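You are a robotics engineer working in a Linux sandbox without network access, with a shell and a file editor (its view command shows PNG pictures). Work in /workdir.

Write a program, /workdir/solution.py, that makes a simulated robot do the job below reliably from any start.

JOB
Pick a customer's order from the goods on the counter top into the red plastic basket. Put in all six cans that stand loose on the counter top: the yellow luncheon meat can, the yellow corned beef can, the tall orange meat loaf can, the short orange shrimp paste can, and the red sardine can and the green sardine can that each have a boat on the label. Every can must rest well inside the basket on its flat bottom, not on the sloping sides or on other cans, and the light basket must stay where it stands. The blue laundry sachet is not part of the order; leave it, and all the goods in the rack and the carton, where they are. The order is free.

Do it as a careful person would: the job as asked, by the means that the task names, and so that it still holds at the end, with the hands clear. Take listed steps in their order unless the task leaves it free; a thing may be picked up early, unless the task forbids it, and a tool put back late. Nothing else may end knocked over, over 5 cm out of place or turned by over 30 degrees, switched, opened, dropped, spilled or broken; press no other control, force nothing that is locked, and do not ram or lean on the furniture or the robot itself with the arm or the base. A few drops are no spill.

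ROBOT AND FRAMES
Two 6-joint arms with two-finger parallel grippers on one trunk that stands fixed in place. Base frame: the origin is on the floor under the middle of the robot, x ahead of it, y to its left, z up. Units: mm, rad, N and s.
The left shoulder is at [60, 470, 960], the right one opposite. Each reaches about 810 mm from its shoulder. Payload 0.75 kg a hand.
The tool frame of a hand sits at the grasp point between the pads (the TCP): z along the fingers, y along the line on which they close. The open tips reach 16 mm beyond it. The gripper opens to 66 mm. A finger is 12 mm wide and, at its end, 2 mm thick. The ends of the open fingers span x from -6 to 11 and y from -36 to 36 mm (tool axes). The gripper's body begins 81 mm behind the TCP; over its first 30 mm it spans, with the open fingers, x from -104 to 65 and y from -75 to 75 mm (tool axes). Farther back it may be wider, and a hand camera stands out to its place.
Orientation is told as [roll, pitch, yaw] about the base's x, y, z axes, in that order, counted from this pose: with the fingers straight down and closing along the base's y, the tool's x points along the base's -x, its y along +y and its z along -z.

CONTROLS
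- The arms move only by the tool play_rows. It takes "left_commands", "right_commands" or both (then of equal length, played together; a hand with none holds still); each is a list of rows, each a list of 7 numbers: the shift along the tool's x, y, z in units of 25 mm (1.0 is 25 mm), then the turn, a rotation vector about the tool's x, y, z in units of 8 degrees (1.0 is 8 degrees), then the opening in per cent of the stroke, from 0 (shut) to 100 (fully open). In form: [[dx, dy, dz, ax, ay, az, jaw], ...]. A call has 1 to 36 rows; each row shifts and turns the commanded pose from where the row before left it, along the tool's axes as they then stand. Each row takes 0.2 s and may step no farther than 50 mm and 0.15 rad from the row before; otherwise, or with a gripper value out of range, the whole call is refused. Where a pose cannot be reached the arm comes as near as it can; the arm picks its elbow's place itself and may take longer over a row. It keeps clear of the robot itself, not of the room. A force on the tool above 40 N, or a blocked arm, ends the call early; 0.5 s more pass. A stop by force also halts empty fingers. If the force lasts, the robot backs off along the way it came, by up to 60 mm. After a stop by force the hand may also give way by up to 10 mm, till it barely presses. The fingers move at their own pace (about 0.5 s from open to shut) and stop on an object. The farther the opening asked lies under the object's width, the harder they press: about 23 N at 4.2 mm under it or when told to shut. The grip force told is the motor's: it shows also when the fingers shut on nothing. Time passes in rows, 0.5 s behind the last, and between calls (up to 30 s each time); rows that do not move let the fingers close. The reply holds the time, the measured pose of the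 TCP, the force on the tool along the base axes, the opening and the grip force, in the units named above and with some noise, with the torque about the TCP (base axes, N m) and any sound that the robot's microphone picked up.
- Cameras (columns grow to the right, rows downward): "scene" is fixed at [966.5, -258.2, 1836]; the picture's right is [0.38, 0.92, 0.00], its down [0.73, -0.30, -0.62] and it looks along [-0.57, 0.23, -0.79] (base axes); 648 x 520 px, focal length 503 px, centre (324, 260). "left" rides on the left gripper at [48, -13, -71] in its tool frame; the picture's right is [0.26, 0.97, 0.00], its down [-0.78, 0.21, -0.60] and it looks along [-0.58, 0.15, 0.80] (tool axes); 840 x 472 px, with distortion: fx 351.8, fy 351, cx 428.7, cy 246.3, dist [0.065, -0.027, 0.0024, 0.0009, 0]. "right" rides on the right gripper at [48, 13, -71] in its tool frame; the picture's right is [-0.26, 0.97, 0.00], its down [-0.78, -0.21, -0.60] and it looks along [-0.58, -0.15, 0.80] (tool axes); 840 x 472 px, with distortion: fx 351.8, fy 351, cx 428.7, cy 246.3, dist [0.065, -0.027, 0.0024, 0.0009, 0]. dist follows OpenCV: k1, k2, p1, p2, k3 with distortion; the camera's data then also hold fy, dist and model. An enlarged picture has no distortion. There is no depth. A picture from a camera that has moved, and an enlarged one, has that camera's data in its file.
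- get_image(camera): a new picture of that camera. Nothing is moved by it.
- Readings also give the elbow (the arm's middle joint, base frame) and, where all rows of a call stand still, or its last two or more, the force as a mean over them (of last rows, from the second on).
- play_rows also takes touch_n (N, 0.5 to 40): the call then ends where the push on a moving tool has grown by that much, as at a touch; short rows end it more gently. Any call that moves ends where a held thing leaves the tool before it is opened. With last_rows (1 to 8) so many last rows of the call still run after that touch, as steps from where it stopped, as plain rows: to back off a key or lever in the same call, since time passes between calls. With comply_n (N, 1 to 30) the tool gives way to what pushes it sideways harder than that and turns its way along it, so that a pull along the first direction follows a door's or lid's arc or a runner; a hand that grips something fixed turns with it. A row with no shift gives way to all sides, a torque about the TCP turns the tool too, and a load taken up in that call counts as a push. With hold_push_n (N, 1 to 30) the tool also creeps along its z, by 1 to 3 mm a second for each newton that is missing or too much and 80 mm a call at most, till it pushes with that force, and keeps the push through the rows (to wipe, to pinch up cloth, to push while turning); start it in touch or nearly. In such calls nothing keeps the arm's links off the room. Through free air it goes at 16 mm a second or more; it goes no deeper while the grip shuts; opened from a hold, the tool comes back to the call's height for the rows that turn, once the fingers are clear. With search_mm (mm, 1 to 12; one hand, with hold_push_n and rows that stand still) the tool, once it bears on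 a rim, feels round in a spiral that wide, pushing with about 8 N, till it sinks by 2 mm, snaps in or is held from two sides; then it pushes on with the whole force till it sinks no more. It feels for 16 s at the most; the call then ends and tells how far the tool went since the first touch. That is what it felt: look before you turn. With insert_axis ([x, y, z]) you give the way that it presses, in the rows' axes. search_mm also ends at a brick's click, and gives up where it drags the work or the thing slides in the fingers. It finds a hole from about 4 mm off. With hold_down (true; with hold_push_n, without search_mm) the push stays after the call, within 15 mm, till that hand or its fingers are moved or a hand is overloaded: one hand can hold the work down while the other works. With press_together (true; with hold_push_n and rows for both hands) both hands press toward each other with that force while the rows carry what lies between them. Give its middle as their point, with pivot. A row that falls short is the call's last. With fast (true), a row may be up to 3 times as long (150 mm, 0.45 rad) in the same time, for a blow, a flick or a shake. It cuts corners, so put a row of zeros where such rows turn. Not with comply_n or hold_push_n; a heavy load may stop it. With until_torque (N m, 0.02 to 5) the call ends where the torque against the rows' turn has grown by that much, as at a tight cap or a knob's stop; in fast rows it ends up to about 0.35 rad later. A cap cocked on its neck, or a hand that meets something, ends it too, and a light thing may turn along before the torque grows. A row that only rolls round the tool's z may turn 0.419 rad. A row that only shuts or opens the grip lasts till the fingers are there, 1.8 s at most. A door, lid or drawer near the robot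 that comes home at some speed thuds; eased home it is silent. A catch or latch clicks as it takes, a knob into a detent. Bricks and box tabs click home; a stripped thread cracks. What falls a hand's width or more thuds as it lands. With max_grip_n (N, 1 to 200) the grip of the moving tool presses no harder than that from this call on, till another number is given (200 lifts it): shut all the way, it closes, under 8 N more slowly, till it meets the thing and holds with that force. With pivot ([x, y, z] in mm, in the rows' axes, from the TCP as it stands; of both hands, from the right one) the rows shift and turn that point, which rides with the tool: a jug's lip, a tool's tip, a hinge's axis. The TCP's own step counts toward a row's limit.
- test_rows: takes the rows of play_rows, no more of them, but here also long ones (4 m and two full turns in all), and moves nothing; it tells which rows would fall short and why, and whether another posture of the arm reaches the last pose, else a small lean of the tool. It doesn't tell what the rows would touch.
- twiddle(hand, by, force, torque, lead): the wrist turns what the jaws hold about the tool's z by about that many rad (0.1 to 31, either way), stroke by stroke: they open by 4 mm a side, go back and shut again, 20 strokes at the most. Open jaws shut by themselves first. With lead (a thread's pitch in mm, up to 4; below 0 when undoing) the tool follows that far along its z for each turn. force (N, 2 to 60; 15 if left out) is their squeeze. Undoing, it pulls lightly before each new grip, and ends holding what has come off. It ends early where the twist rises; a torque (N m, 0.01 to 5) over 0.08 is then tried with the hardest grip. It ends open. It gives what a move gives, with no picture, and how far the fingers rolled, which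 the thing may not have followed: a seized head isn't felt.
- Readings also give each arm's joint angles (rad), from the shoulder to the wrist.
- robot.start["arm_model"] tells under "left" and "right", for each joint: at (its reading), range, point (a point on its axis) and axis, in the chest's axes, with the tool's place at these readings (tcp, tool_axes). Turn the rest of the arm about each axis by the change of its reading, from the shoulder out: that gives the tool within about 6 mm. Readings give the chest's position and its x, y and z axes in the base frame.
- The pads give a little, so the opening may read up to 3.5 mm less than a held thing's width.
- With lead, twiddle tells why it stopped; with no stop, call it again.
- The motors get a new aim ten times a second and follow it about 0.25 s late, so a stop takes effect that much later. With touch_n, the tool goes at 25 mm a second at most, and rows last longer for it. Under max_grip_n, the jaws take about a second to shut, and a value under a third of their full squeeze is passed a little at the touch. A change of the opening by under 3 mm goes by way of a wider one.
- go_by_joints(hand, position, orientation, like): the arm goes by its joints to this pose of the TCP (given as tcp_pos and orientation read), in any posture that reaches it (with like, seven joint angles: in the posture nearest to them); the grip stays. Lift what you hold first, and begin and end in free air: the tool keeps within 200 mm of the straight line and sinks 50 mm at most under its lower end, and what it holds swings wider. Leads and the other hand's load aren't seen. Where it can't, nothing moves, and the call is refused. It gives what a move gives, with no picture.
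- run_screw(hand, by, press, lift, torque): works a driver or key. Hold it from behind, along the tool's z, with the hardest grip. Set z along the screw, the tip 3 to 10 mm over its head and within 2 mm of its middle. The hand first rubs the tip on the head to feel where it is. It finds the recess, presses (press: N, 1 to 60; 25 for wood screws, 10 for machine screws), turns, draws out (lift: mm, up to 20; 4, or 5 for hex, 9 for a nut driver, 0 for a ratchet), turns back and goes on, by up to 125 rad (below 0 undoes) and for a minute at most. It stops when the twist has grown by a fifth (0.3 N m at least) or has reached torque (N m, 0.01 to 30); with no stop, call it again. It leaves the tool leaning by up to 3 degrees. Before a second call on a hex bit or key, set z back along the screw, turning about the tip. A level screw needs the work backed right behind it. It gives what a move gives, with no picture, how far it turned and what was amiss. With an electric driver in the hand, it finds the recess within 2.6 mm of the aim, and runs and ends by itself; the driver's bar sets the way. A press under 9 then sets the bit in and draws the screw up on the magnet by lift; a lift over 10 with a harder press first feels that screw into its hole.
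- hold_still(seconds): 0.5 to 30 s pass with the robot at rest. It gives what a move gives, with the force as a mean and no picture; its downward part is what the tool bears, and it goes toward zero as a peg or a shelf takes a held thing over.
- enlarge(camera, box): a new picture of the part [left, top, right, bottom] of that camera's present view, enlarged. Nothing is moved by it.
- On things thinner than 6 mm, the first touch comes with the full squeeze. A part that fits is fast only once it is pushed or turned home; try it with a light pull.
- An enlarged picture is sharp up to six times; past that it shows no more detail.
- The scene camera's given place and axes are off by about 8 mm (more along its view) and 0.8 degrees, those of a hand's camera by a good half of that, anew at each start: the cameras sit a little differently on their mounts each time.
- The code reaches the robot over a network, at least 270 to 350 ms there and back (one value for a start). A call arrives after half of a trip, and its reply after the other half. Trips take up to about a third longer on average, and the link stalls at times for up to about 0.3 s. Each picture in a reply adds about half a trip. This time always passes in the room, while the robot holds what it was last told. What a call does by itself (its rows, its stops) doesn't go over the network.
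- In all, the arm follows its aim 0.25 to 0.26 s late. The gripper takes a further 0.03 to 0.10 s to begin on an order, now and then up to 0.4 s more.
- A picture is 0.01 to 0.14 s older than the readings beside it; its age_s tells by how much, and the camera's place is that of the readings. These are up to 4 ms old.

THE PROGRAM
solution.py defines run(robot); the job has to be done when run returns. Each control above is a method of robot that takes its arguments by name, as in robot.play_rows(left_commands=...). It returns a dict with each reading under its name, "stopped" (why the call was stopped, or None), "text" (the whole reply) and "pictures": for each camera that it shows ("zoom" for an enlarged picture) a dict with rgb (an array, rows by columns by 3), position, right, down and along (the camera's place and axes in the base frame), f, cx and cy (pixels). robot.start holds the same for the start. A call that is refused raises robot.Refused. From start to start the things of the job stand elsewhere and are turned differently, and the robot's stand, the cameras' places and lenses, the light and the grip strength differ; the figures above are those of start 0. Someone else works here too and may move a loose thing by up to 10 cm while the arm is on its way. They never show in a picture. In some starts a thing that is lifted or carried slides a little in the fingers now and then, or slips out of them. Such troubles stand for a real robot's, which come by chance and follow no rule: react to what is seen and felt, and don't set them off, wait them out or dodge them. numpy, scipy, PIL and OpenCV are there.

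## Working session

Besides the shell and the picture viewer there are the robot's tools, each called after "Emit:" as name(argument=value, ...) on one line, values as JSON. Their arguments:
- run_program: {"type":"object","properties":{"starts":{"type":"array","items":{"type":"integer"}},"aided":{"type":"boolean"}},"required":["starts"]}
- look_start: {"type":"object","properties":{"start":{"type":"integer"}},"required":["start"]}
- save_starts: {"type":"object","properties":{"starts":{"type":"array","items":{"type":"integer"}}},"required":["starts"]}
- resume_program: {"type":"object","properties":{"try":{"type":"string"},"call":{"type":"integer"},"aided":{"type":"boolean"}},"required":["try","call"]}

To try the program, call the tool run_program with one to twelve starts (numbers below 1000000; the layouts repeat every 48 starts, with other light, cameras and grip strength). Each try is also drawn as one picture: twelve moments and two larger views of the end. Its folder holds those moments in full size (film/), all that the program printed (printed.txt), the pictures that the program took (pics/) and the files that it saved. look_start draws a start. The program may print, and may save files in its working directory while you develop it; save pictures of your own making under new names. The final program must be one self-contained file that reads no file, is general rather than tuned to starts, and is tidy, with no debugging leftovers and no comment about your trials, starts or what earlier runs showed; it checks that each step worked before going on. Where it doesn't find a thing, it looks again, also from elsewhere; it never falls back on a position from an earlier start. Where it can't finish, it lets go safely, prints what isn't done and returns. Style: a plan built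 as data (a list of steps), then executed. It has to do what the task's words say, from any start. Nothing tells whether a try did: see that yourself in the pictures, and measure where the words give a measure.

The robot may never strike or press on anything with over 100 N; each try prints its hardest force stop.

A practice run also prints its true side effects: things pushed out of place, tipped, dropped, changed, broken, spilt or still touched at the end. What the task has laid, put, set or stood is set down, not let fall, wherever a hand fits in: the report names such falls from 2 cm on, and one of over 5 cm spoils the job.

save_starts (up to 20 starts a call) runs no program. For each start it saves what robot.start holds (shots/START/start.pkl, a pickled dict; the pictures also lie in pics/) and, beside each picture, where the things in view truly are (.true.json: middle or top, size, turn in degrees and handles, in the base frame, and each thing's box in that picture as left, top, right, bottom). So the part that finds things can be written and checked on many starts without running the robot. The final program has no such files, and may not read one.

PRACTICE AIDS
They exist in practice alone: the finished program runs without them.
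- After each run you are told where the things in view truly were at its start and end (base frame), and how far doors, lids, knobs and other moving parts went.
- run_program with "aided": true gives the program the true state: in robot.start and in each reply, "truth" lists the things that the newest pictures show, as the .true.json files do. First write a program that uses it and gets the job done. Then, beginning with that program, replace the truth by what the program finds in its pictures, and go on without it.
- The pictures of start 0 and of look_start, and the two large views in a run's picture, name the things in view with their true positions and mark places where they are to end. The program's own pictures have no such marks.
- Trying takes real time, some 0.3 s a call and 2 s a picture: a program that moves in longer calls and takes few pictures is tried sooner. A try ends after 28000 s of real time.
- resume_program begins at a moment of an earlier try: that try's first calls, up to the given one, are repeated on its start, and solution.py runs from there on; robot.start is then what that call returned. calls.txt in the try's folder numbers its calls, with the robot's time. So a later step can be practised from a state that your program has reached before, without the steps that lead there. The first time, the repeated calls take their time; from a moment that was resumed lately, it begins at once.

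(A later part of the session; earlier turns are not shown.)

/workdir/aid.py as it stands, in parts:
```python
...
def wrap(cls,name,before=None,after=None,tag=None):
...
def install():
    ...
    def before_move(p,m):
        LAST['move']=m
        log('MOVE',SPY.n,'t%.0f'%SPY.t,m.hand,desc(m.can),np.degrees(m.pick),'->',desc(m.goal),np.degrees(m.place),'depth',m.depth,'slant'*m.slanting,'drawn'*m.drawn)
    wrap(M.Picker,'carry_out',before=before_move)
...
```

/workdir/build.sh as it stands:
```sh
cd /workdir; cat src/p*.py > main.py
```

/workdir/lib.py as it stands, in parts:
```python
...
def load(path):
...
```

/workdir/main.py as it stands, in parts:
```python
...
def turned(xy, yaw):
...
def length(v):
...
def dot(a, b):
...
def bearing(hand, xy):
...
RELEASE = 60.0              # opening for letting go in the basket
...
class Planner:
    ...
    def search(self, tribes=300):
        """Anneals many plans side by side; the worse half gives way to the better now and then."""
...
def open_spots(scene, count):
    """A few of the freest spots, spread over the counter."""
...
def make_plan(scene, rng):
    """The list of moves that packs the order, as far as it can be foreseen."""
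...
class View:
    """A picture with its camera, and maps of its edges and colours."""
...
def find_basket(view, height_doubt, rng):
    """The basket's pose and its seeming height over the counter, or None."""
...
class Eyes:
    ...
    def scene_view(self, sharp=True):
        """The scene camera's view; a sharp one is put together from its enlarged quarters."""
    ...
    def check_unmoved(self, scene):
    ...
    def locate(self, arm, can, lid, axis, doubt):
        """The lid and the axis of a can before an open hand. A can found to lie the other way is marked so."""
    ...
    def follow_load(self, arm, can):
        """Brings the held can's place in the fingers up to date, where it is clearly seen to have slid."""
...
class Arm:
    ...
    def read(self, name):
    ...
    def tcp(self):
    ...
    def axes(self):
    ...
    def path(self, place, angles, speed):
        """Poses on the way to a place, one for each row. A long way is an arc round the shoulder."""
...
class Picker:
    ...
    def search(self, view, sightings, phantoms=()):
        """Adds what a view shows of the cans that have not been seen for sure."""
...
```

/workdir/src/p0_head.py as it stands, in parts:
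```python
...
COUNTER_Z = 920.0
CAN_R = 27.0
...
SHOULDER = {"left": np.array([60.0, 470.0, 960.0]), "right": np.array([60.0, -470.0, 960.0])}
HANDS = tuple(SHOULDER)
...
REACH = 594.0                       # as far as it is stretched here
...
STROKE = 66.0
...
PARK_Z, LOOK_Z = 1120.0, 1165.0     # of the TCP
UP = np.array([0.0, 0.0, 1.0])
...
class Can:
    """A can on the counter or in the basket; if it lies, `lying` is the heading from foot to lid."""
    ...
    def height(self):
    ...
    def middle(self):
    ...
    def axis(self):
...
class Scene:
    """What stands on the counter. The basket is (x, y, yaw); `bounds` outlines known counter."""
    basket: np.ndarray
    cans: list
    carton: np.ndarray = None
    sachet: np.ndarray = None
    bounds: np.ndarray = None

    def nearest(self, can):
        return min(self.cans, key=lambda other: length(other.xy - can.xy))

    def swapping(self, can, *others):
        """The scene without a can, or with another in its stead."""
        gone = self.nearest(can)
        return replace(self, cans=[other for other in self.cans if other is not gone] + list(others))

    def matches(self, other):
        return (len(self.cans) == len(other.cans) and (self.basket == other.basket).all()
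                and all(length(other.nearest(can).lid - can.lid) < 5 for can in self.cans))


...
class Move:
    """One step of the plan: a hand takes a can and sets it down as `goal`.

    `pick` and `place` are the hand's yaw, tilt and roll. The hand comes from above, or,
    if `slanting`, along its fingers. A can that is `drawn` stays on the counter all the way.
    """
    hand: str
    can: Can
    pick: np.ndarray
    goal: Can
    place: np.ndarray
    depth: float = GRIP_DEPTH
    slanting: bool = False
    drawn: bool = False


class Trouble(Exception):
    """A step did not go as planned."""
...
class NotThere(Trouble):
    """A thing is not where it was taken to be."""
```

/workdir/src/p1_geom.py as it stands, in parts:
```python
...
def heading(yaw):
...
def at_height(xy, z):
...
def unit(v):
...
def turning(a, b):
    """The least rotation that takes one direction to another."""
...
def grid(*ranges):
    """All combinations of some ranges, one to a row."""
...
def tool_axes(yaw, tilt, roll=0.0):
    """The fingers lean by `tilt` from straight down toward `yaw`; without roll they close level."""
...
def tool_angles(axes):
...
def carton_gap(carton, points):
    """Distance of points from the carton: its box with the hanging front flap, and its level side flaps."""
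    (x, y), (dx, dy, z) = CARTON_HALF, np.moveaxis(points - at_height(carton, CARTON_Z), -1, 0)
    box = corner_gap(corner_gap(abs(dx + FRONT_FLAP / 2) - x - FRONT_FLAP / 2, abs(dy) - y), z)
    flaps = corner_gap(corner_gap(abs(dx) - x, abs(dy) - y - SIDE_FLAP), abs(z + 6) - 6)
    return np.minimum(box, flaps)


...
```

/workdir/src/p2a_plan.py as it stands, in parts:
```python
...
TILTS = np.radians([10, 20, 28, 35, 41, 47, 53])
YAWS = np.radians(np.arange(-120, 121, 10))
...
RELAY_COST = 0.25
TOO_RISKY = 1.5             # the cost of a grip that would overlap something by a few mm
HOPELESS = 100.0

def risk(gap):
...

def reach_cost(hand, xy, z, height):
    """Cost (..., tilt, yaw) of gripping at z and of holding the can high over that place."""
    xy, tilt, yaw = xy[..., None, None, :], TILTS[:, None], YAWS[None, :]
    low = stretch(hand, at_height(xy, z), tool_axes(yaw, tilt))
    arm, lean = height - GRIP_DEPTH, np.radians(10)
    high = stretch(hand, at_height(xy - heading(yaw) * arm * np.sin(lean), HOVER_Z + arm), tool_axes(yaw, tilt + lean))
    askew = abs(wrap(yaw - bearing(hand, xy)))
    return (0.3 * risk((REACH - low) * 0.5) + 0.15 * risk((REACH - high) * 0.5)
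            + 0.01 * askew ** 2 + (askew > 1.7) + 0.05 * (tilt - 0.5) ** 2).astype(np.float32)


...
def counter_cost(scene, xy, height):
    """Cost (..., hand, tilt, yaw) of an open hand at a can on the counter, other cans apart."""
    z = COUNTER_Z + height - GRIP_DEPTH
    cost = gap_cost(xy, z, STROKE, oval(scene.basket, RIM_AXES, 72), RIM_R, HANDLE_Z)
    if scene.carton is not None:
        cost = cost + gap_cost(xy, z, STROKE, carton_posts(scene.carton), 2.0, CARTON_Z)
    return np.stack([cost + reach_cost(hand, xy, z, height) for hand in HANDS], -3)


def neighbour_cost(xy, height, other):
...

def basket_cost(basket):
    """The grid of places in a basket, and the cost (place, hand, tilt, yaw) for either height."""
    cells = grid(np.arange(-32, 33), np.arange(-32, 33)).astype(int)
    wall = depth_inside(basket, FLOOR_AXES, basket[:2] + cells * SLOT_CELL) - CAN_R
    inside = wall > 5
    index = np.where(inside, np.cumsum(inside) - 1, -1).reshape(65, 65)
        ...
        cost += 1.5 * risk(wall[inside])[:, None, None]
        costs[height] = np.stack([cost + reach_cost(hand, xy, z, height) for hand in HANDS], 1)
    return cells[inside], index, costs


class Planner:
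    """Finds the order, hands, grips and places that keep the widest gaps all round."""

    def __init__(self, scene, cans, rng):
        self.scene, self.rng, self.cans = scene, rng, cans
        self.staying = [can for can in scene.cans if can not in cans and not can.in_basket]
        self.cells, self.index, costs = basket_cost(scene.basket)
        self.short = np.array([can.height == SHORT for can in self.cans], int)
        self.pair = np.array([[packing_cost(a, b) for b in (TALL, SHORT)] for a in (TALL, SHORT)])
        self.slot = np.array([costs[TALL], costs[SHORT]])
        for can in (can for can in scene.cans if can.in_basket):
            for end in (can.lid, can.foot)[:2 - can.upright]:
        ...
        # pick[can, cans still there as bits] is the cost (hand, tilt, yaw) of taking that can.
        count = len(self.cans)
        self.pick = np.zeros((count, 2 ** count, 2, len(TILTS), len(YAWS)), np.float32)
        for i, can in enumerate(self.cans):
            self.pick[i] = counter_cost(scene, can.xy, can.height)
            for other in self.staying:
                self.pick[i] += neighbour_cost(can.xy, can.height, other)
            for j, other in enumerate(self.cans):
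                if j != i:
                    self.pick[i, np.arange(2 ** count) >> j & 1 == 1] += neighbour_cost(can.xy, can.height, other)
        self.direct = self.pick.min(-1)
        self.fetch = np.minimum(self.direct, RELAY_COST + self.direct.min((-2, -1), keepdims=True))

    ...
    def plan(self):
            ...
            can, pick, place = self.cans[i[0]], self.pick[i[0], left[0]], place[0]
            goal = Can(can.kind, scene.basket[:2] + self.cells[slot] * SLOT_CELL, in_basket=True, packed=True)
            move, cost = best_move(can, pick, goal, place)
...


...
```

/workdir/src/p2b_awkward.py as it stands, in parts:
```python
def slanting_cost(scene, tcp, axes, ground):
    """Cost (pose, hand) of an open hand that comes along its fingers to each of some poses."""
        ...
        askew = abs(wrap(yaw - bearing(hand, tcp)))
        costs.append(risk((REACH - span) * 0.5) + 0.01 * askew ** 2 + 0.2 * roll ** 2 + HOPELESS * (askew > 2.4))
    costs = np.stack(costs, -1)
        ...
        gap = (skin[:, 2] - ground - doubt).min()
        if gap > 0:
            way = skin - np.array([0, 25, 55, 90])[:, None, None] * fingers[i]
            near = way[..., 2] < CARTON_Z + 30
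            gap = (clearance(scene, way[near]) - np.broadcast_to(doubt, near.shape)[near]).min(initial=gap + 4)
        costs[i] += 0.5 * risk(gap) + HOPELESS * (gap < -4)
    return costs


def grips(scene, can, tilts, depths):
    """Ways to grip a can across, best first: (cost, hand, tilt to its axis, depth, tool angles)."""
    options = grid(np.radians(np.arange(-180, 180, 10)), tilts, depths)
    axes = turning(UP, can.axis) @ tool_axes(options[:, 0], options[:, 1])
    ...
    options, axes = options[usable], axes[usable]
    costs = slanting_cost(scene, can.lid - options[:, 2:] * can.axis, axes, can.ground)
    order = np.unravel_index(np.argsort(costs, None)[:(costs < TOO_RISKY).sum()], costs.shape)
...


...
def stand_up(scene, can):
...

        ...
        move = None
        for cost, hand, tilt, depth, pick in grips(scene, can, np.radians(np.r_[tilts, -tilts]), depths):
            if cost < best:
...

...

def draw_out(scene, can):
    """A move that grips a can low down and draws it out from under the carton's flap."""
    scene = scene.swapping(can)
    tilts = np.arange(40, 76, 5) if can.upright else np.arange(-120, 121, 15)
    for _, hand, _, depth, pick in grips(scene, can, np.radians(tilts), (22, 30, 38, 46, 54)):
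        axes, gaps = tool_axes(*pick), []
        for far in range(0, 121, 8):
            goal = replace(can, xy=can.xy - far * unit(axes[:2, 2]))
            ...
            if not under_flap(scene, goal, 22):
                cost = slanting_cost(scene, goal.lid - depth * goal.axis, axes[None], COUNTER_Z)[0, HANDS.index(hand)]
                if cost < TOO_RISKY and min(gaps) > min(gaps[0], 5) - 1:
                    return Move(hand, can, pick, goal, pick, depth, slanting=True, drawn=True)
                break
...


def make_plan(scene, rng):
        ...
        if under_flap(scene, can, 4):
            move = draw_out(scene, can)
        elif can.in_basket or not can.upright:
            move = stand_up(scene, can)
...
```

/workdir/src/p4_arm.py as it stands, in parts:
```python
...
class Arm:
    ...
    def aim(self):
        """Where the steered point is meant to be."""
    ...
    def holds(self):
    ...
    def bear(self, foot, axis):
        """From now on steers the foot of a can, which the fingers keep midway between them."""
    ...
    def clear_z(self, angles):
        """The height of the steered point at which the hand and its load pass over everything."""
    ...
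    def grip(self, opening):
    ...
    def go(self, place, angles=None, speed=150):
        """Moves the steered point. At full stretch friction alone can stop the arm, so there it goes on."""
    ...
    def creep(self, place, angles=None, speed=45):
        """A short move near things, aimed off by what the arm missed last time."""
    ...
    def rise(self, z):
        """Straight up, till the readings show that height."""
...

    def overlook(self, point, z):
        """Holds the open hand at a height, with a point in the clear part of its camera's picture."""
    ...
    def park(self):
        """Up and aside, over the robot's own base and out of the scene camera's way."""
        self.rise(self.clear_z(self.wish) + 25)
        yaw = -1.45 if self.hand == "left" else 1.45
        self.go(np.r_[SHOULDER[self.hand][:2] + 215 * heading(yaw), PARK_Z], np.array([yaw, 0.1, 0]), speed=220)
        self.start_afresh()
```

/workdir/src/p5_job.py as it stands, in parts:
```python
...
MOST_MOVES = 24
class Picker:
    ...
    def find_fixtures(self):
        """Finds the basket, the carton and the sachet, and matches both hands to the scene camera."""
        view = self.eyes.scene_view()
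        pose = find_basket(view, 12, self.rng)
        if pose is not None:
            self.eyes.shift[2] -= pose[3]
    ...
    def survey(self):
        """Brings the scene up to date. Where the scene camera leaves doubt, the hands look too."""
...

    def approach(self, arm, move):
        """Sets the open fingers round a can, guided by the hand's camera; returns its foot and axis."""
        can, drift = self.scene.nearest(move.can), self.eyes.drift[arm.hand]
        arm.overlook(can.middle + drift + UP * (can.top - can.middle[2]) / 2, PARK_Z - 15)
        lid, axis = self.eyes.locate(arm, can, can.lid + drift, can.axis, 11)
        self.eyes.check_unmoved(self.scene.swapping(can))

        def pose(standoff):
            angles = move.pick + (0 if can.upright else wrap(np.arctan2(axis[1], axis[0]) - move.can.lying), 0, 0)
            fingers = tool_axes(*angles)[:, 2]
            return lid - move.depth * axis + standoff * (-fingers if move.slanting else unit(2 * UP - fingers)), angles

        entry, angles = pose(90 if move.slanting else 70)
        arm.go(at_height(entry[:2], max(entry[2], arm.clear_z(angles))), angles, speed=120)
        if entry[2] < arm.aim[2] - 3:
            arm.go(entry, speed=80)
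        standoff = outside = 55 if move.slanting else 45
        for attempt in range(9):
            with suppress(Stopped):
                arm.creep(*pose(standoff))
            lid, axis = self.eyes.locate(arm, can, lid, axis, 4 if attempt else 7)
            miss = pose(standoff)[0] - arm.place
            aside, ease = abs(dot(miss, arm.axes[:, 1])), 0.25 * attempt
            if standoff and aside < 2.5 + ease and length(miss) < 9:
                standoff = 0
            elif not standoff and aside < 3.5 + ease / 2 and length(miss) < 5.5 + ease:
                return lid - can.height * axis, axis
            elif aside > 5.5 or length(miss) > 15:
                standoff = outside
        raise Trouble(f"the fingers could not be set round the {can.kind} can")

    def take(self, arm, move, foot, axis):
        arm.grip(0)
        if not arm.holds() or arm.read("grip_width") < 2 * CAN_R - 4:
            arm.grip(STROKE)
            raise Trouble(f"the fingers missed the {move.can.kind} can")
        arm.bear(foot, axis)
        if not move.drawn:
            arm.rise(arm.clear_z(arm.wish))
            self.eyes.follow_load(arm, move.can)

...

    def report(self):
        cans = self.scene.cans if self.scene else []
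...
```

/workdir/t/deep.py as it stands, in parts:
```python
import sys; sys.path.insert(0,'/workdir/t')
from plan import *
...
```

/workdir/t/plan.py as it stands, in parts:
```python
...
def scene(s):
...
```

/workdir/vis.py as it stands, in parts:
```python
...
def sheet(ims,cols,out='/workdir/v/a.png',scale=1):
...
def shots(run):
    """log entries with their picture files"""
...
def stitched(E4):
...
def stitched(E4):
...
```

```bash
cd /workdir && cat > t/place2.py <<'EOF'
import sys,re,pickle,numpy as np; sys.path.insert(0,'/workdir')
import main as M
np.set_printoptions(suppress=True,precision=2,linewidth=200)
arr=lambda s: np.array(s.replace(',',' ').split(),float)
rows=[]
for run in sys.argv[1:]:
    L=pickle.load(open(run+'/log.pkl','rb')); N=open(run+'/notes.txt').read().split('\n'); move=None
    for l in N:
        if l.startswith('FIX'): b=arr(re.search(r'basket \[([^\]]*)\]',l).group(1))
        if l.startswith('MOVE'):
            m=re.search(r'(left|right) \w+\[([^\]]*)\] \[([^\]]*)\] -> (\w+)\[(-?\d+), (-?\d+)\]P \[([^\]]*)\]',l); move=m and (m.group(1),m.group(4),np.array(m.group(5,6),float),arr(m.group(7)),arr(m.group(2)),arr(m.group(3))); locs=[]; loads=[]
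        if l.startswith('!!'): move=None
        if l.startswith('   loc') and move: locs.append(arr(re.search(r'moved \[([^\]]*)\]',l).group(1)))
        if l.startswith('   load') and move: loads.append(np.r_[arr(re.search(r'moved \[([^\]]*)\]',l).group(1))*('TAKEN' not in l),float(l.split()[3])])
        if l.startswith('   open') and move: read=arr(re.search(r'place \[([^\]]*)\]',l).group(1))
        if l.startswith('SURVEY') and move:
            T=[t for e in L[int(l.split()[1])-5:int(l.split()[1])] for t in e['truth'] or []]
            C=np.array([t['centre'] for t in T if t['name'].endswith(' can')]); B=[t for t in T if t['name']=='plastic basket'][0]
            c=C[M.length(C[:,:2]-move[2]).argmin()][:2]; tb=np.array(B['centre'][:2])
            e=(c-tb)-(move[2]-b); br=M.bearing(move[0],move[2]); bp=M.bearing(move[0],move[4]); s=1 if move[0]=='left' else -1
            locs=np.array(locs); f=lambda v,a: M.turned(v[:2],-a)*(1,s)
            rows.append((*f(e,br),*f(locs.sum(0),bp),*f(locs[1:].sum(0),bp),*f(loads[-2],br),*f(loads[-1],br)*(loads[-1][3]>0.6),s*(move[3][0]-np.degrees(br)),s*(move[5][0]-np.degrees(bp)),move[3][1]))
            move=None
R=np.array(rows); print(len(R),R[:,:2].std(0))
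for name,cols in dict(total=[2],later=[4],load=[6],load2=[8],both=[2,4],all=[2,4,6,8],laterload=[4,6]).items():
    for k in (0,1):
        X=np.c_[np.ones(len(R)),R[:,[c+k for c in cols]]]; co=np.linalg.lstsq(X,R[:,k],rcond=None)[0]; print(name,'rt'[k],co,(R[:,k]-X@co).std().round(2))
EOF
python t/place2.py runs/016_start4 runs/018_*
```

```text
53 [2.71 4.7 ]
total r [-0.83  0.01] 2.71
total t [-0.66 -0.72] 3.45
later r [-1.99 -0.64] 2.33
later t [-0.75 -0.87] 3.14
load r [-0.85  0.63] 2.65
load t [ 0.21 -0.4 ] 4.69
load2 r [-0.82  0.34] 2.69
load2 t [ 0.21 -0.85] 4.67
both r [-2.46  0.2  -0.77] 2.24
both t [-0.77 -0.14 -0.74] 3.13
all r [-2.49  0.19 -0.77  0.44  0.29] 2.17
all t [-0.9  -0.14 -0.77 -0.07  0.79] 3.1
laterload r [-2.04 -0.64  0.66] 2.26
laterload t [-0.83 -0.88  0.22] 3.14
```

```bash
cd /workdir && python - <<'EOF'
def edit(p,*pairs):
    s=open(p).read()
    for a,b in pairs:
        assert s.count(a)==1,(p,a,s.count(a))
        s=s.replace(a,b)
    open(p,'w').write(s)
edit('src/p0_head.py',
('''    """What stands on the counter. The basket is (x, y, yaw); `bounds` outlines known counter."""''',
 '''    """What stands on the counter. The basket is (x, y, yaw); `bounds` outlines known counter.

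    `snags` holds the hand, its place and its axes wherever a move has gone wrong.
    """'''),
('''    bounds: np.ndarray = None
''','''    bounds: np.ndarray = None
    snags: tuple = ()
'''),
('''    `pick` and `place` are the hand's yaw, tilt and roll. The hand comes from above, or,
    if `slanting`, along its fingers. A can that is `drawn` stays on the counter all the way.
''','''    `pick` and `place` are the hand's yaw, tilt and roll. The TCP goes `depth` under the lid and
    stays `shy` of the can's axis. The hand comes from above, or, if `slanting`, along its fingers.
    A can that is `drawn` stays on the counter all the way.
'''),
('''    slanting: bool = False
''','''    shy: float = 0.0
    slanting: bool = False
'''))
edit('src/p2a_plan.py',
('''def reach_cost(hand, xy, z, height):''','''def snag_cost(scene, hand, xy, axes):
    """A cost on poses like those in which a move has gone wrong."""
    return sum(0.4 * np.exp(-(length(xy - place) / 35) ** 2 - (3 - (axes * bad).sum((-2, -1))) / 0.16)
               for which, place, bad in scene.snags if which == hand)


def reach_cost(scene, hand, xy, z, height):'''),
('''    return (0.3 * risk((REACH - low) * 0.5) + 0.15 * risk((REACH - high) * 0.5)
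            + 0.01 * askew ** 2 + (askew > 1.7) + 0.05 * (tilt - 0.5) ** 2).astype(np.float32)''',
'''    return np.float32(0.3 * risk((REACH - low) * 0.5) + 0.15 * risk((REACH - high) * 0.5) + 0.01 * askew ** 2
                      + (askew > 1.7) + 0.05 * (tilt - 0.5) ** 2 + snag_cost(scene, hand, xy, tool_axes(yaw, tilt)))'''),
('''cost + reach_cost(hand, xy, z, height) for hand in HANDS], -3)''','''cost + reach_cost(scene, hand, xy, z, height) for hand in HANDS], -3)'''),
('''cost + reach_cost(hand, xy, z, height) for hand in HANDS], 1)''','''cost + reach_cost(scene, hand, xy, z, height) for hand in HANDS], 1)'''),
('''def basket_cost(basket):
    """The grid of places in a basket, and the cost (place, hand, tilt, yaw) for either height."""
    cells = grid(''','''def basket_cost(scene):
    """The grid of places in the basket, and the cost (place, hand, tilt, yaw) for either height."""
    basket, cells = scene.basket, grid('''),
('''    """Finds the order, hands, grips and places that keep the widest gaps all round."""

    def __init__(self, scene, cans, rng):
        self.scene, self.rng, self.cans = scene, rng, cans
        self.staying = [can for can in scene.cans if can not in cans and not can.in_basket]
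        self.cells, self.index, costs = basket_cost(scene.basket)
''','''    """Finds the order, hands, grips and places that keep the widest gaps all round.

    Cans on the counter that are not ready to be taken come last, and only have a place kept for them.
    """

    def __init__(self, scene, ready, rng):
        self.scene, self.ready, self.rng = scene, ready, rng
        self.cans = ready + [can for can in scene.cans if can not in ready and not can.in_basket]
        self.cells, self.index, costs = basket_cost(scene)
'''),
('''        count = len(self.cans)
        self.pick = np.zeros((count, 2 ** count, 2, len(TILTS), len(YAWS)), np.float32)
        for i, can in enumerate(self.cans):
            self.pick[i] = counter_cost(scene, can.xy, can.height)
            for other in self.staying:
                self.pick[i] += neighbour_cost(can.xy, can.height, other)
            for j, other in enumerate(self.cans):
                if j != i:
                    self.pick[i, np.arange(2 ** count) >> j & 1 == 1] += neighbour_cost(can.xy, can.height, other)
''','''        there = np.arange(2 ** len(self.cans))
        self.pick = np.zeros((len(self.cans), len(there), 2, len(TILTS), len(YAWS)), np.float32)
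        self.pick[len(ready):, there % 2 ** len(ready) > 0] = HOPELESS
        for i, can in enumerate(ready):
            self.pick[i] = counter_cost(scene, can.xy, can.height)
            for j, other in enumerate(self.cans):
                if j != i:
                    self.pick[i, there >> j & 1 == 1] += neighbour_cost(can.xy, can.height, other)
'''),
('''            goal = Can(can.kind, scene.basket[:2] + self.cells''','''            if can not in self.ready:
                break
            goal = Can(can.kind, scene.basket[:2] + self.cells'''))
edit('src/p2b_awkward.py',
('''        costs.append(risk((REACH - span) * 0.5) + 0.01 * askew ** 2 + 0.2 * roll ** 2 + HOPELESS * (askew > 2.4))''',
'''        costs.append(risk((REACH - span) * 0.5) + 0.01 * askew ** 2 + HOPELESS * (askew > 2.4) + 0.2 * roll ** 2
                     + snag_cost(scene, hand, tcp[:, :2], axes))'''),
('''def grips(scene, can, tilts, depths):''','''def grips(scene, can, tilts, depths, shy=0):'''),
('''    options = grid(np.radians(np.arange(-180, 180, 10)), tilts, depths)''','''    options = grid(np.radians(np.arange(-180, 180, 10 if can.lying else 5)), tilts, depths)'''),
('''can.lid - options[:, 2:] * can.axis, axes, can.ground)''','''can.lid - options[:, 2:] * can.axis - shy * axes[..., 2], axes, can.ground)'''),
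('''def draw_out(scene, can):
    """A move that grips a can low down and draws it out from under the carton's flap."""''','''def draw_out(scene, can, shy):
    """A move that grips a can low down and draws it out from under the carton's flap."""'''),
('''np.radians(tilts), (22, 30, 38, 46, 54)):''','''np.radians(tilts), np.arange(22, 59, 4), shy):'''),
('''range(0, 121, 8)''','''range(0, 161, 8)'''),
('''                cost = slanting_cost(scene, goal.lid - depth * goal.axis, axes[None], COUNTER_Z)[0, HANDS.index(hand)]
''','''                tcp = goal.lid - depth * goal.axis - shy * axes[:, 2]
                cost = slanting_cost(scene, tcp, axes[None], COUNTER_Z)[0, HANDS.index(hand)]
'''),
('''depth, slanting=True, drawn=True)''','''depth, shy, slanting=True, drawn=True)'''),
('''            move = draw_out(scene, can)
''','''            move = draw_out(scene, can, 0) or draw_out(scene, can, 11)
'''))
EOF
sh build.sh; cat > t/deep2.py <<'EOF'
import sys; sys.path.insert(0,'/workdir/t')
from plan import *
for s in (15,3,7,34):
 for dx in (0,7):
  sc=scene(s); can=[c for c in sc.cans if c.kind=='red'][0]; sc.carton=sc.carton+(dx,0)
  for alone in (0,1):
    if alone: sc.cans=[can]
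    for shy in (0,11):
        t=time.time(); G=M.grips(sc.swapping(can),can,np.radians(np.arange(40,76,5)),np.arange(22,59,4),shy); m=M.draw_out(sc,can,shy)
        print(s,dx,'alone',alone,'shy',shy,'%.1fs'%(time.time()-t),len(G),[(round(g[0],2),g[3],np.degrees(g[4])[:2].round()) for g in G[:2]],m and (np.degrees(m.pick),m.depth,m.goal.xy))
EOF
OMP_NUM_THREADS=1 python t/deep2.py | sed 's/np.float64//g;s/array//g'
```

```text
15 0 alone 0 shy 0 10.4s 47 [((0.93), (42.0), ([-55.,  75.])), ((0.93), (42.0), ([10., 75.]))] (([10., 75., -0.]), (42.0), ([512.1, 176.4]))
15 0 alone 0 shy 11 11.0s 28 [((1.2), (54.0), ([ 0., 70.])), ((1.2), (54.0), ([-50.,  70.]))] (([ 5., 70.,  0.]), (54.0), ([510.5, 188.1]))
15 0 alone 1 shy 0 5.0s 47 [((0.93), (42.0), ([-55.,  75.])), ((0.93), (42.0), ([10., 75.]))] (([10., 75., -0.]), (42.0), ([512.1, 176.4]))
15 0 alone 1 shy 11 7.0s 28 [((1.2), (54.0), ([ 0., 70.])), ((1.2), (54.0), ([-50.,  70.]))] (([ 5., 70.,  0.]), (54.0), ([510.5, 188.1]))
15 7 alone 0 shy 0 14.7s 47 [((0.93), (42.0), ([-55.,  75.])), ((0.93), (42.0), ([10., 75.]))] (([10., 75., -0.]), (42.0), ([512.1, 176.4]))
15 7 alone 0 shy 11 12.1s 32 [((1.1), (42.0), ([10., 75.])), ((1.16), (38.0), ([ 5., 75.]))] (([ 5., 70.,  0.]), (54.0), ([518.5, 188.8]))
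15 7 alone 1 shy 0 6.6s 47 [((0.93), (42.0), ([-55.,  75.])), ((0.93), (42.0), ([10., 75.]))] (([10., 75., -0.]), (42.0), ([512.1, 176.4]))
15 7 alone 1 shy 11 8.2s 32 [((1.1), (42.0), ([10., 75.])), ((1.16), (38.0), ([ 5., 75.]))] (([ 5., 75.,  0.]), (38.0), ([518.5, 188.8]))
3 0 alone 0 shy 0 12.2s 255 [((0.05), (38.0), ([ 5., 70.])), ((0.05), (42.0), ([ 5., 65.]))] (([ 5., 70.,  0.]), (38.0), ([555.3, 136. ]))
3 0 alone 0 shy 11 13.8s 283 [((0.03), (42.0), ([ 0., 65.])), ((0.04), (46.0), ([ 0., 65.]))] (([ 5., 55.,  0.]), (50.0), ([555.3, 136. ]))
3 0 alone 1 shy 0 7.8s 258 [((0.05), (38.0), ([ 5., 70.])), ((0.05), (42.0), ([ 5., 65.]))] (([ 5., 70.,  0.]), (38.0), ([555.3, 136. ]))
3 0 alone 1 shy 11 6.9s 287 [((0.02), (42.0), ([ 0., 70.])), ((0.03), (34.0), ([ 0., 75.]))] (([ 0., 70.,  0.]), (42.0), ([555., 143.]))
3 7 alone 0 shy 0 10.0s 308 [((0.04), (34.0), ([ 0., 70.])), ((0.04), (42.0), ([ 5., 60.]))] (([ 5., 60.,  0.]), (42.0), ([563.3, 136.7]))
3 7 alone 0 shy 11 11.7s 356 [((0.01), (46.0), ([ 0., 65.])), ((0.01), (42.0), ([ 0., 65.]))] (([ 5., 50., -0.]), (54.0), ([563.3, 136.7]))
3 7 alone 1 shy 0 5.8s 311 [((0.03), (38.0), ([ 0., 70.])), ((0.04), (34.0), ([ 0., 70.]))] (([ 0., 70.,  0.]), (38.0), ([563., 143.]))
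3 7 alone 1 shy 11 7.2s 360 [((0.01), (46.0), ([ 0., 65.])), ((0.01), (38.0), ([ 0., 70.]))] (([ 0., 65.,  0.]), (46.0), ([563., 143.]))
7 0 alone 0 shy 0 15.4s 252 [((0.11), (34.0), ([-5., 65.])), ((0.13), (38.0), ([-5., 65.]))] (([-5., 65.,  0.]), (34.0), ([509.2, 194.6]))
7 0 alone 0 shy 11 13.6s 291 [((0.05), (38.0), ([-10.,  65.])), ((0.05), (34.0), ([-5., 65.]))] (([-5., 65.,  0.]), (34.0), ([509.2, 194.6]))
7 0 alone 1 shy 0 4.9s 252 [((0.11), (34.0), ([-5., 65.])), ((0.13), (38.0), ([-5., 65.]))] (([-5., 65.,  0.]), (34.0), ([509.2, 194.6]))
7 0 alone 1 shy 11 4.9s 291 [((0.05), (38.0), ([-10.,  65.])), ((0.05), (34.0), ([-5., 65.]))] (([-5., 65.,  0.]), (34.0), ([509.2, 194.6]))
7 7 alone 0 shy 0 15.2s 291 [((0.1), (34.0), ([-10.,  65.])), ((0.1), (30.0), ([-5., 65.]))] (([-5., 65.,  0.]), (30.0), ([517.2, 193.9]))
7 7 alone 0 shy 11 13.7s 338 [((0.01), (38.0), ([-10.,  65.])), ((0.03), (42.0), ([-10.,  60.]))] (([-10.,  60.,  -0.]), (42.0), ([517.9, 198.7]))
7 7 alone 1 shy 0 6.7s 291 [((0.1), (34.0), ([-10.,  65.])), ((0.1), (30.0), ([-5., 65.]))] (([-5., 65.,  0.]), (30.0), ([517.2, 193.9]))
7 7 alone 1 shy 11 7.6s 338 [((0.01), (38.0), ([-10.,  65.])), ((0.03), (42.0), ([-10.,  60.]))] (([-10.,  60.,  -0.]), (42.0), ([517.9, 198.7]))
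34 0 alone 0 shy 0 14.0s 318 [((0.03), (58.0), ([ 5., 45.])), ((0.04), (54.0), ([ 5., 45.]))] (([ 5., 45.,  0.]), (34.0), ([557.2, 183.4]))
34 0 alone 0 shy 11 11.5s 331 [((0.02), (54.0), ([ 5., 45.])), ((0.02), (58.0), ([ 5., 45.]))] (([ 0., 55.,  0.]), (34.0), ([557., 189.]))
34 0 alone 1 shy 0 5.3s 318 [((0.03), (58.0), ([ 5., 45.])), ((0.04), (54.0), ([ 5., 45.]))] (([ 5., 45.,  0.]), (34.0), ([557.2, 183.4]))
34 0 alone 1 shy 11 4.8s 331 [((0.02), (54.0), ([ 5., 45.])), ((0.02), (58.0), ([ 5., 45.]))] (([ 0., 55.,  0.]), (34.0), ([557., 189.]))
34 7 alone 0 shy 0 12.5s 363 [((0.01), (50.0), ([ 5., 45.])), ((0.02), (54.0), ([ 5., 45.]))] (([10., 40., -0.]), (38.0), ([565.9, 179.3]))
34 7 alone 0 shy 11 11.3s 371 [((0.01), (50.0), ([ 5., 45.])), ((0.01), (58.0), ([ 5., 40.]))] (([ 5., 45.,  0.]), (42.0), ([565.2, 184.1]))
34 7 alone 1 shy 0 5.0s 363 [((0.01), (50.0), ([ 5., 45.])), ((0.02), (54.0), ([ 5., 45.]))] (([10., 40., -0.]), (38.0), ([565.9, 179.3]))
34 7 alone 1 shy 11 4.8s 371 [((0.01), (50.0), ([ 5., 45.])), ((0.01), (58.0), ([ 5., 40.]))] (([ 5., 45.,  0.]), (42.0), ([565.2, 184.1]))
```

```bash
cd /workdir && cat > t/ed.py <<'EOF'
def edit(p,*pairs):
    p='/workdir/'+p; s=open(p).read()
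    for a,b in pairs:
        assert s.count(a)==1,(p,a,s.count(a))
        s=s.replace(a,b)
    open(p,'w').write(s)
EOF
python - <<'EOF'
import sys; sys.path.insert(0,'t')
from ed import edit
edit('src/p2b_awkward.py',
('10 if can.lying else 5','5 if can.upright else 10'),
('        if gap > 0:\n','        if gap > -OVERLAP:\n'),
('HOPELESS * (gap < -4)','HOPELESS * (gap <= -OVERLAP)'),
('.min(initial=gap + 4)','.min(initial=gap + 2)'))
edit('src/p2a_plan.py',
('''TOO_RISKY = 1.5             # the cost of a grip that would overlap something by a few mm
''','''OVERLAP = 3.2               # the most that the model of a hand may cut into the model of a thing
TOO_RISKY = 1.5
'''))
EOF
sh build.sh; sed -i 's/for s in (15,3,7,34)/for s in (15,)/; s/for dx in (0,7)/for dx in (0,4,8)/' t/deep2.py;  OMP_NUM_THREADS=1 python t/deep2.py | sed 's/np.float64//g;s/array//g'; grep SURVEY runs/018_start15/notes.txt | tail -1
cat > t/cart.py <<'EOF'
import sys; sys.path.insert(0,'/workdir')
from vis import *
run='runs/018_start15'; E=shots(run)
v=M.View(stitched(E[1:5][::-1])) if 0 else None
e=[e for e in E if e['call']=='enlarge'][:4]
ims=[]
for x in e:
    P=lib.load(x['file']); ims.append(P['rgb'])
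sheet(ims[::-1],2)
EOF
python t/cart.py
```

```text
15 0 alone 0 shy 0 10.4s 0 [] None
15 0 alone 0 shy 11 10.0s 0 [] None
15 0 alone 1 shy 0 4.1s 0 [] None
15 0 alone 1 shy 11 4.1s 0 [] None
15 4 alone 0 shy 0 11.1s 0 [] None
15 4 alone 0 shy 11 9.7s 0 [] None
15 4 alone 1 shy 0 4.0s 0 [] None
15 4 alone 1 shy 11 3.8s 0 [] None
15 8 alone 0 shy 0 9.6s 0 [] None
15 8 alone 0 shy 11 9.2s 2 [((1.0), (50.0), ([ 5., 70.])), ((1.1), (42.0), ([10., 75.]))] None
15 8 alone 1 shy 0 3.8s 0 [] None
15 8 alone 1 shy 11 3.8s 2 [((1.0), (50.0), ([ 5., 70.])), ((1.1), (42.0), ([10., 75.]))] (([ 5., 70.,  0.]), (50.0), ([518.5, 188.8]))
SURVEY 185 t360 cpu123 yellow[374, 14]P e2; orange[420, -40]P e3; green[347, -46]P e3; yellow[487, -27]P e3; short[448, 34]P e5; red[649, 199] e3 | scores [0.9, 0.88, 0.86, 0.82, 0.79, 0.73]
```

```bash
cd /workdir && python - <<'EOF'
import sys; sys.path.insert(0,'t')
from ed import edit
edit('src/p2b_awkward.py',
('def draw_out(scene, can, shy):','def draw_out(scene, can):'),
('''            move = draw_out(scene, can, 0) or draw_out(scene, can, 11)
''','''            move = draw_out(scene, can)
'''),
('''def grips(scene, can, tilts, depths, shy=0):
    """Ways to grip a can across, best first: (cost, hand, tilt to its axis, depth, tool angles)."""''',
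'''def grips(scene, can, tilts, depths, shies=(0,)):
    """Ways to grip a can across, best first: (cost, hand, tilt to its axis, depth, shy, tool angles)."""'''),
('tilts, depths)\n    axes = turning','tilts, depths, shies)\n    axes = turning'),
('''    costs = slanting_cost(scene, can.lid - options[:, 2:] * can.axis - shy * axes[..., 2], axes, can.ground)
''','''    depth, shy = options[:, 2:3], options[:, 3:]
    costs = slanting_cost(scene, can.lid - depth * can.axis - shy * axes[..., 2], axes, can.ground) + 0.02 * shy
'''),
('for cost, hand, tilt, depth, pick in grips(','for cost, hand, tilt, depth, _, pick in grips('),
('for _, hand, _, depth, pick in grips(scene, can, np.radians(tilts), np.arange(22, 59, 4), shy):','for _, hand, _, depth, shy, pick in grips(scene, can, np.radians(tilts), np.arange(24, 55, 6), (0, 10, 18)):'),
('np.arange(40, 76, 5) if can.upright','np.arange(45, 76, 6) if can.upright'))
EOF
sh build.sh; cat > t/deep2.py <<'EOF'
import sys; sys.path.insert(0,'/workdir/t')
from plan import *
for s,dxs in ((15,(0,4,8)),(3,(4,)),(7,(4,))):
 for dx in dxs:
  sc=scene(s); can=[c for c in sc.cans if c.kind=='red'][0]; sc.carton=sc.carton+(dx,0)
  for alone in (0,1)[:1+(s==15)]:
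    if alone: sc.cans=[can]
    t=time.time(); G=M.grips(sc.swapping(can),can,np.radians(np.arange(45,76,6)),np.arange(24,55,6),(0,10,18)); t=time.time()-t; m=M.draw_out(sc,can)
    print(s,dx,'alone',alone,'%.1fs'%t,len(G),[(round(g[0],2),g[3],g[4],np.degrees(g[5])[:2].round()) for g in G[:3]],m and (np.degrees(m.pick),m.depth,m.shy,m.goal.xy))
EOF
OMP_NUM_THREADS=1 python t/deep2.py | sed 's/np.float64//g;s/array//g'
```

```text
15 0 alone 0 11.5s 0 [] None
15 0 alone 1 2.9s 0 [] None
15 4 alone 0 6.9s 1 [((1.09), (54.0), (18.0), ([ 5., 69.]))] None
15 4 alone 1 4.5s 1 [((1.09), (54.0), (18.0), ([ 5., 69.]))] (([ 5., 69.,  0.]), (54.0), (18.0), ([510.5, 188.1]))
15 8 alone 0 11.5s 3 [((1.01), (54.0), (18.0), ([ 5., 69.])), ((1.22), (42.0), (10.0), ([10., 75.])), ((1.33), (48.0), (18.0), ([ 5., 69.]))] None
15 8 alone 1 4.6s 3 [((1.01), (54.0), (18.0), ([ 5., 69.])), ((1.22), (42.0), (10.0), ([10., 75.])), ((1.33), (48.0), (18.0), ([ 5., 69.]))] (([ 5., 69.,  0.]), (54.0), (18.0), ([518.5, 188.8]))
3 4 alone 0 8.1s 400 [((0.05), (48.0), (0.0), ([ 5., 57.])), ((0.05), (36.0), (0.0), ([ 5., 69.])), ((0.05), (42.0), (0.0), ([ 5., 63.]))] (([ 5., 57., -0.]), (48.0), (0.0), ([563.3, 136.7]))
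7 4 alone 0 8.7s 320 [((0.11), (36.0), (0.0), ([-5., 63.])), ((0.12), (36.0), (0.0), ([-5., 57.])), ((0.14), (42.0), (0.0), ([-5., 63.]))] (([-5., 63., -0.]), (36.0), (0.0), ([509.2, 194.6]))
```

```bash
cd /workdir && python - <<'EOF'
import sys; sys.path.insert(0,'t')
from ed import edit
edit('src/p1_geom.py',
('abs(z + 6) - 6)','abs(z - 4) - 8)'),
('''    """Distance of points from the carton: its box with the hanging front flap, and its level side flaps."""''',
'''    """Distance of points from the carton: its box with the hanging front flap, and its side flaps.

    These are about level, and give a little to a push from below.
    """'''))
edit('src/p2b_awkward.py',('np.arange(45, 76, 6) if can.upright','np.arange(45, 82, 6) if can.upright'))
EOF
sh build.sh; sed -i 's/arange(45,76,6)/arange(45,82,6)/' t/deep2.py; OMP_NUM_THREADS=1 python t/deep2.py | sed 's/np.float64//g;s/array//g'
```

```text
15 0 alone 0 8.3s 1 [((1.13), (36.0), (18.0), ([ 5., 75.]))] None
15 0 alone 1 3.8s 1 [((1.13), (36.0), (18.0), ([ 5., 75.]))] (([ 5., 75.,  0.]), (36.0), (18.0), ([510.5, 188.1]))
15 4 alone 0 6.9s 3 [((0.77), (36.0), (18.0), ([ 5., 75.])), ((1.32), (42.0), (18.0), ([10., 69.])), ((1.4), (42.0), (18.0), ([ 5., 69.]))] None
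15 4 alone 1 2.9s 3 [((0.77), (36.0), (18.0), ([ 5., 75.])), ((1.32), (42.0), (18.0), ([10., 69.])), ((1.4), (42.0), (18.0), ([ 5., 69.]))] (([ 5., 75.,  0.]), (36.0), (18.0), ([510.5, 188.1]))
15 8 alone 0 8.0s 8 [((0.73), (36.0), (18.0), ([ 5., 75.])), ((1.01), (42.0), (18.0), ([ 5., 69.])), ((1.03), (36.0), (10.0), ([ 5., 75.]))] None
15 8 alone 1 4.0s 8 [((0.73), (36.0), (18.0), ([ 5., 75.])), ((1.01), (42.0), (18.0), ([ 5., 69.])), ((1.03), (36.0), (10.0), ([ 5., 75.]))] (([ 5., 75.,  0.]), (36.0), (18.0), ([518.5, 188.8]))
3 4 alone 0 7.5s 441 [((0.03), (42.0), (0.0), ([ 5., 57.])), ((0.04), (30.0), (0.0), ([ 0., 69.])), ((0.04), (36.0), (0.0), ([ 5., 63.]))] (([ 5., 57., -0.]), (42.0), (0.0), ([563.3, 136.7]))
7 4 alone 0 11.1s 338 [((0.09), (24.0), (0.0), ([-5., 69.])), ((0.1), (24.0), (0.0), ([-5., 63.])), ((0.1), (30.0), (0.0), ([-5., 57.]))] (([-5., 63., -0.]), (24.0), (0.0), ([509.2, 194.6]))
```

```bash
cd /workdir && python - <<'EOF'
import sys; sys.path.insert(0,'t')
from ed import edit
edit('src/p4_arm.py',
('''    def overlook(self''','''    def sink(self, place, speed=45):
        """Down to a place; tells whether it got there. Friction yields to a second push, a solid thing does not."""
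        with suppress(Stopped):
            self.creep(place, speed=speed)
            for _ in range(3):
                height = self.place[2]
                if height > place[2] + 16:
                    self.go(self.aim - 12 * UP, speed=25)
                if self.place[2] > height - 4:
                    break
        return self.place[2] < place[2] + 18

    def overlook(self'''),
('''        self.rise(self.clear_z(self.wish) + 25)
        yaw = -1.45 if self.hand == "left" else 1.45
        self.go(np.r_[SHOULDER[self.hand][:2] + 215 * heading(yaw), PARK_Z], np.array([yaw, 0.1, 0]), speed=220)
''','''        yaw = -1.45 if self.hand == "left" else 1.45
        persist(self.rise, self.clear_z(self.wish) + 25)
        persist(self.go, np.r_[SHOULDER[self.hand][:2] + 215 * heading(yaw), PARK_Z], np.array([yaw, 0.1, 0]), 220)
'''))
edit('src/p0_head.py',
('''    """A thing is not where it was taken to be."""
''','''    """A thing is not where it was taken to be."""


def persist(action, *arguments):
    """Does something, with two more tries where it runs into trouble."""
    for _ in range(2):
        with suppress(Trouble):
            return action(*arguments)
    return action(*arguments)
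'''))
s=open('src/p5_job.py').read()
a=s.index('    def approach('); b=s.index('    def report(')
s=s[:a]+'''    def approach(self, arm, move):
        """Sets the open fingers round a can, guided by the hand's camera.

        Returns the can's foot and axis, and how far it seemed to shift as the hand took up its pose.
        """
        can, drift = self.scene.nearest(move.can), self.eyes.drift[arm.hand]
        arm.overlook(can.middle + drift + UP * (can.top - can.middle[2]) / 2, PARK_Z - 15)
        first, axis = lid, axis = self.eyes.locate(arm, can, can.lid + drift, can.axis, 11)
        self.eyes.check_unmoved(self.scene.swapping(can))

        def pose(standoff):
            angles = move.pick + (0 if can.upright else wrap(np.arctan2(axis[1], axis[0]) - move.can.lying), 0, 0)
            fingers = tool_axes(*angles)[:, 2]
            back = -fingers if move.slanting else unit(2 * UP - fingers)
            return lid - move.depth * axis + (move.shy + standoff) * back, angles

        entry, angles = pose(90 if move.slanting else 70)
        arm.go(at_height(entry[:2], max(entry[2], arm.clear_z(angles))), angles, speed=120)
        if entry[2] < arm.aim[2] - 3:
            arm.go(entry, speed=80)
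        standoff = outside = 55 if move.slanting else 45
        for attempt in range(9):
            with suppress(Stopped):
                arm.creep(*pose(standoff))
            lid, axis = self.eyes.locate(arm, can, lid, axis, 4 if attempt else 7)
            miss = pose(standoff)[0] - arm.place
            aside, ease = abs(dot(miss, arm.axes[:, 1])), 0.25 * attempt
            if standoff and aside < 2.5 + ease and length(miss) < 9:
                standoff = 0
            elif not standoff and aside < 3.5 + ease / 2 and length(miss) < 5.5 + ease:
                return lid - can.height * axis, axis, (lid - first)[:2]
            elif aside > 5.5 or length(miss) > 15:
                standoff = outside
        raise Trouble(f"the fingers could not be set round the {can.kind} can")

    def take(self, arm, move, foot, axis):
        arm.grip(0)
        if not arm.holds() or arm.read("grip_width") < 2 * CAN_R - 4:
            arm.grip(STROKE)
            raise Trouble(f"the fingers missed the {move.can.kind} can")
        arm.bear(foot, axis)
        if not move.drawn:
            arm.rise(arm.clear_z(arm.wish))
            self.eyes.follow_load(arm, move.can)

    def target(self, move, foot, shift):
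        """The goal of a can's foot in the arm's readings. A hand that keeps its tilt keeps most of its error."""
        if move.drawn:
            return foot + move.goal.foot - move.can.foot
        swing = bearing(move.hand, move.goal.xy) - bearing(move.hand, move.can.xy)
        return move.goal.foot + self.eyes.drift[move.hand] + at_height(turned(shift, swing), 0) * 0.8 * (not move.slanting)

    def carry(self, arm, move, foot):
        """Takes the held can over the place for its foot, with its axis as it is to be there."""
        if move.drawn:
            arm.creep(at_height(foot[:2], arm.aim[2]), speed=30)
            return
        axes = tool_axes(*move.place)
        angles = tool_angles(turning(axes @ arm.load_axis, move.goal.axis) @ axes)
        z = max(arm.clear_z(arm.wish), arm.clear_z(angles))
        arm.rise(z)
        arm.go(at_height(foot[:2], z), angles, speed=110)
        self.eyes.follow_load(arm, move.can)

    def lower(self, arm, move, foot):
        """Sets the held can down and opens; returns the can as it then stands."""
        goal = move.goal
        if not move.drawn:
            if not all(arm.sink(foot + height * UP) for height in ((96, 66, 16) if goal.in_basket else (16,))):
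                raise Trouble(f"the {goal.kind} can landed on something")
            self.eyes.follow_load(arm, goal)
        if not arm.sink(foot - (2 if move.drawn else 6) * UP, speed=25):
            raise Trouble(f"the {goal.kind} can did not come down")
        standing = replace(goal, xy=goal.xy + (arm.place - foot)[:2])
        arm.grip(RELEASE if goal.in_basket else STROKE)
        return standing

    def withdraw(self, arm, move):
        """Takes the open hand back the way it came, and parks it."""
        if move.slanting and arm.tcp[2] < arm.clear_z(arm.wish) - 10:
            with suppress(Stopped):
                arm.go(arm.aim - 80 * arm.axes[:, 2], speed=60)
        persist(arm.rise, arm.clear_z(arm.wish) + 10)
        arm.opening = STROKE
        arm.park()

    def put_back(self, arm, move, foot):
        """Sets down a can that cannot go to its goal: where it came from, on a free spot, or right below."""
        spots = sorted(open_spots(self.scene.swapping(move.can), 8), key=lambda xy: length(xy - move.can.xy))
        goals = [move.can] + [replace(move.can, xy=xy, in_basket=False) for xy in spots[:2]]
        for goal in (goal for goal in goals if arm.holds() and not move.drawn):
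            back, place = replace(move, goal=goal, place=move.pick), foot + goal.foot - move.can.foot
            with suppress(Trouble):
                self.carry(arm, back, place)
                return self.lower(arm, back, place)
        with suppress(Trouble):
            if arm.holds():
                arm.sink(at_height(arm.aim[:2], foot[2]), speed=25)
        return None

    def carry_out(self, move):
        """Does one move of the plan and notes where its can then is; tells whether it went as planned."""
        arm, can, foot, done = self.arms[move.hand], self.scene.nearest(move.can), None, False
        try:
            foot, axis, shift = self.approach(arm, move)
            self.take(arm, move, foot, axis)
            target = self.target(move, foot, shift)
            self.carry(arm, move, target)
            self.eyes.check_unmoved(self.scene.swapping(can))
            can, done = self.lower(arm, move, target), True
        except Trouble as trouble:
            print(f"Trouble: {trouble}.")
            if isinstance(trouble, NotThere):
                self.phantoms.append(can)
            if arm.opening or arm.holds():
                where, angles = (move.can, move.pick) if arm.opening else (move.goal, move.place)
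                self.scene.snags += ((arm.hand, (where.lid - move.depth * where.axis)[:2], tool_axes(*angles)),)
            if arm.holds():
                can = self.put_back(arm, move, foot) or can
            if not arm.opening:
                can = replace(can, xy=arm.place[:2], in_basket=False)
                arm.grip(STROKE)
        self.scene = self.scene.swapping(move.can, can)
        self.withdraw(arm, move)
        return done

    def work(self):
        for arm in self.arms.values():
            arm.park()
        persist(self.find_fixtures)
        self.survey()
        plan, foreseen = [], None
        for _ in range(MOST_MOVES):
            if not plan or not self.scene.matches(foreseen):
                plan, foreseen = make_plan(self.scene, self.rng), self.scene
            if not plan:
                break
            move = plan.pop(0)
            if self.carry_out(move):
                foreseen = foreseen.swapping(move.can, move.goal)
            else:
                plan = []
            self.survey()

'''+s[b:]
s=s.replace('''        view = self.eyes.scene_view()
        pose = find_basket(view, 12, self.rng)
''','''        self.scene, view = None, self.eyes.scene_view()
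        pose = find_basket(view, 12, self.rng)
''')
open('src/p5_job.py','w').write(s)
edit('aid.py',("'depth',m.depth,","'depth',m.depth,m.shy,"))
EOF
sh build.sh; python -c "import main"
```

```text
(no output)
```

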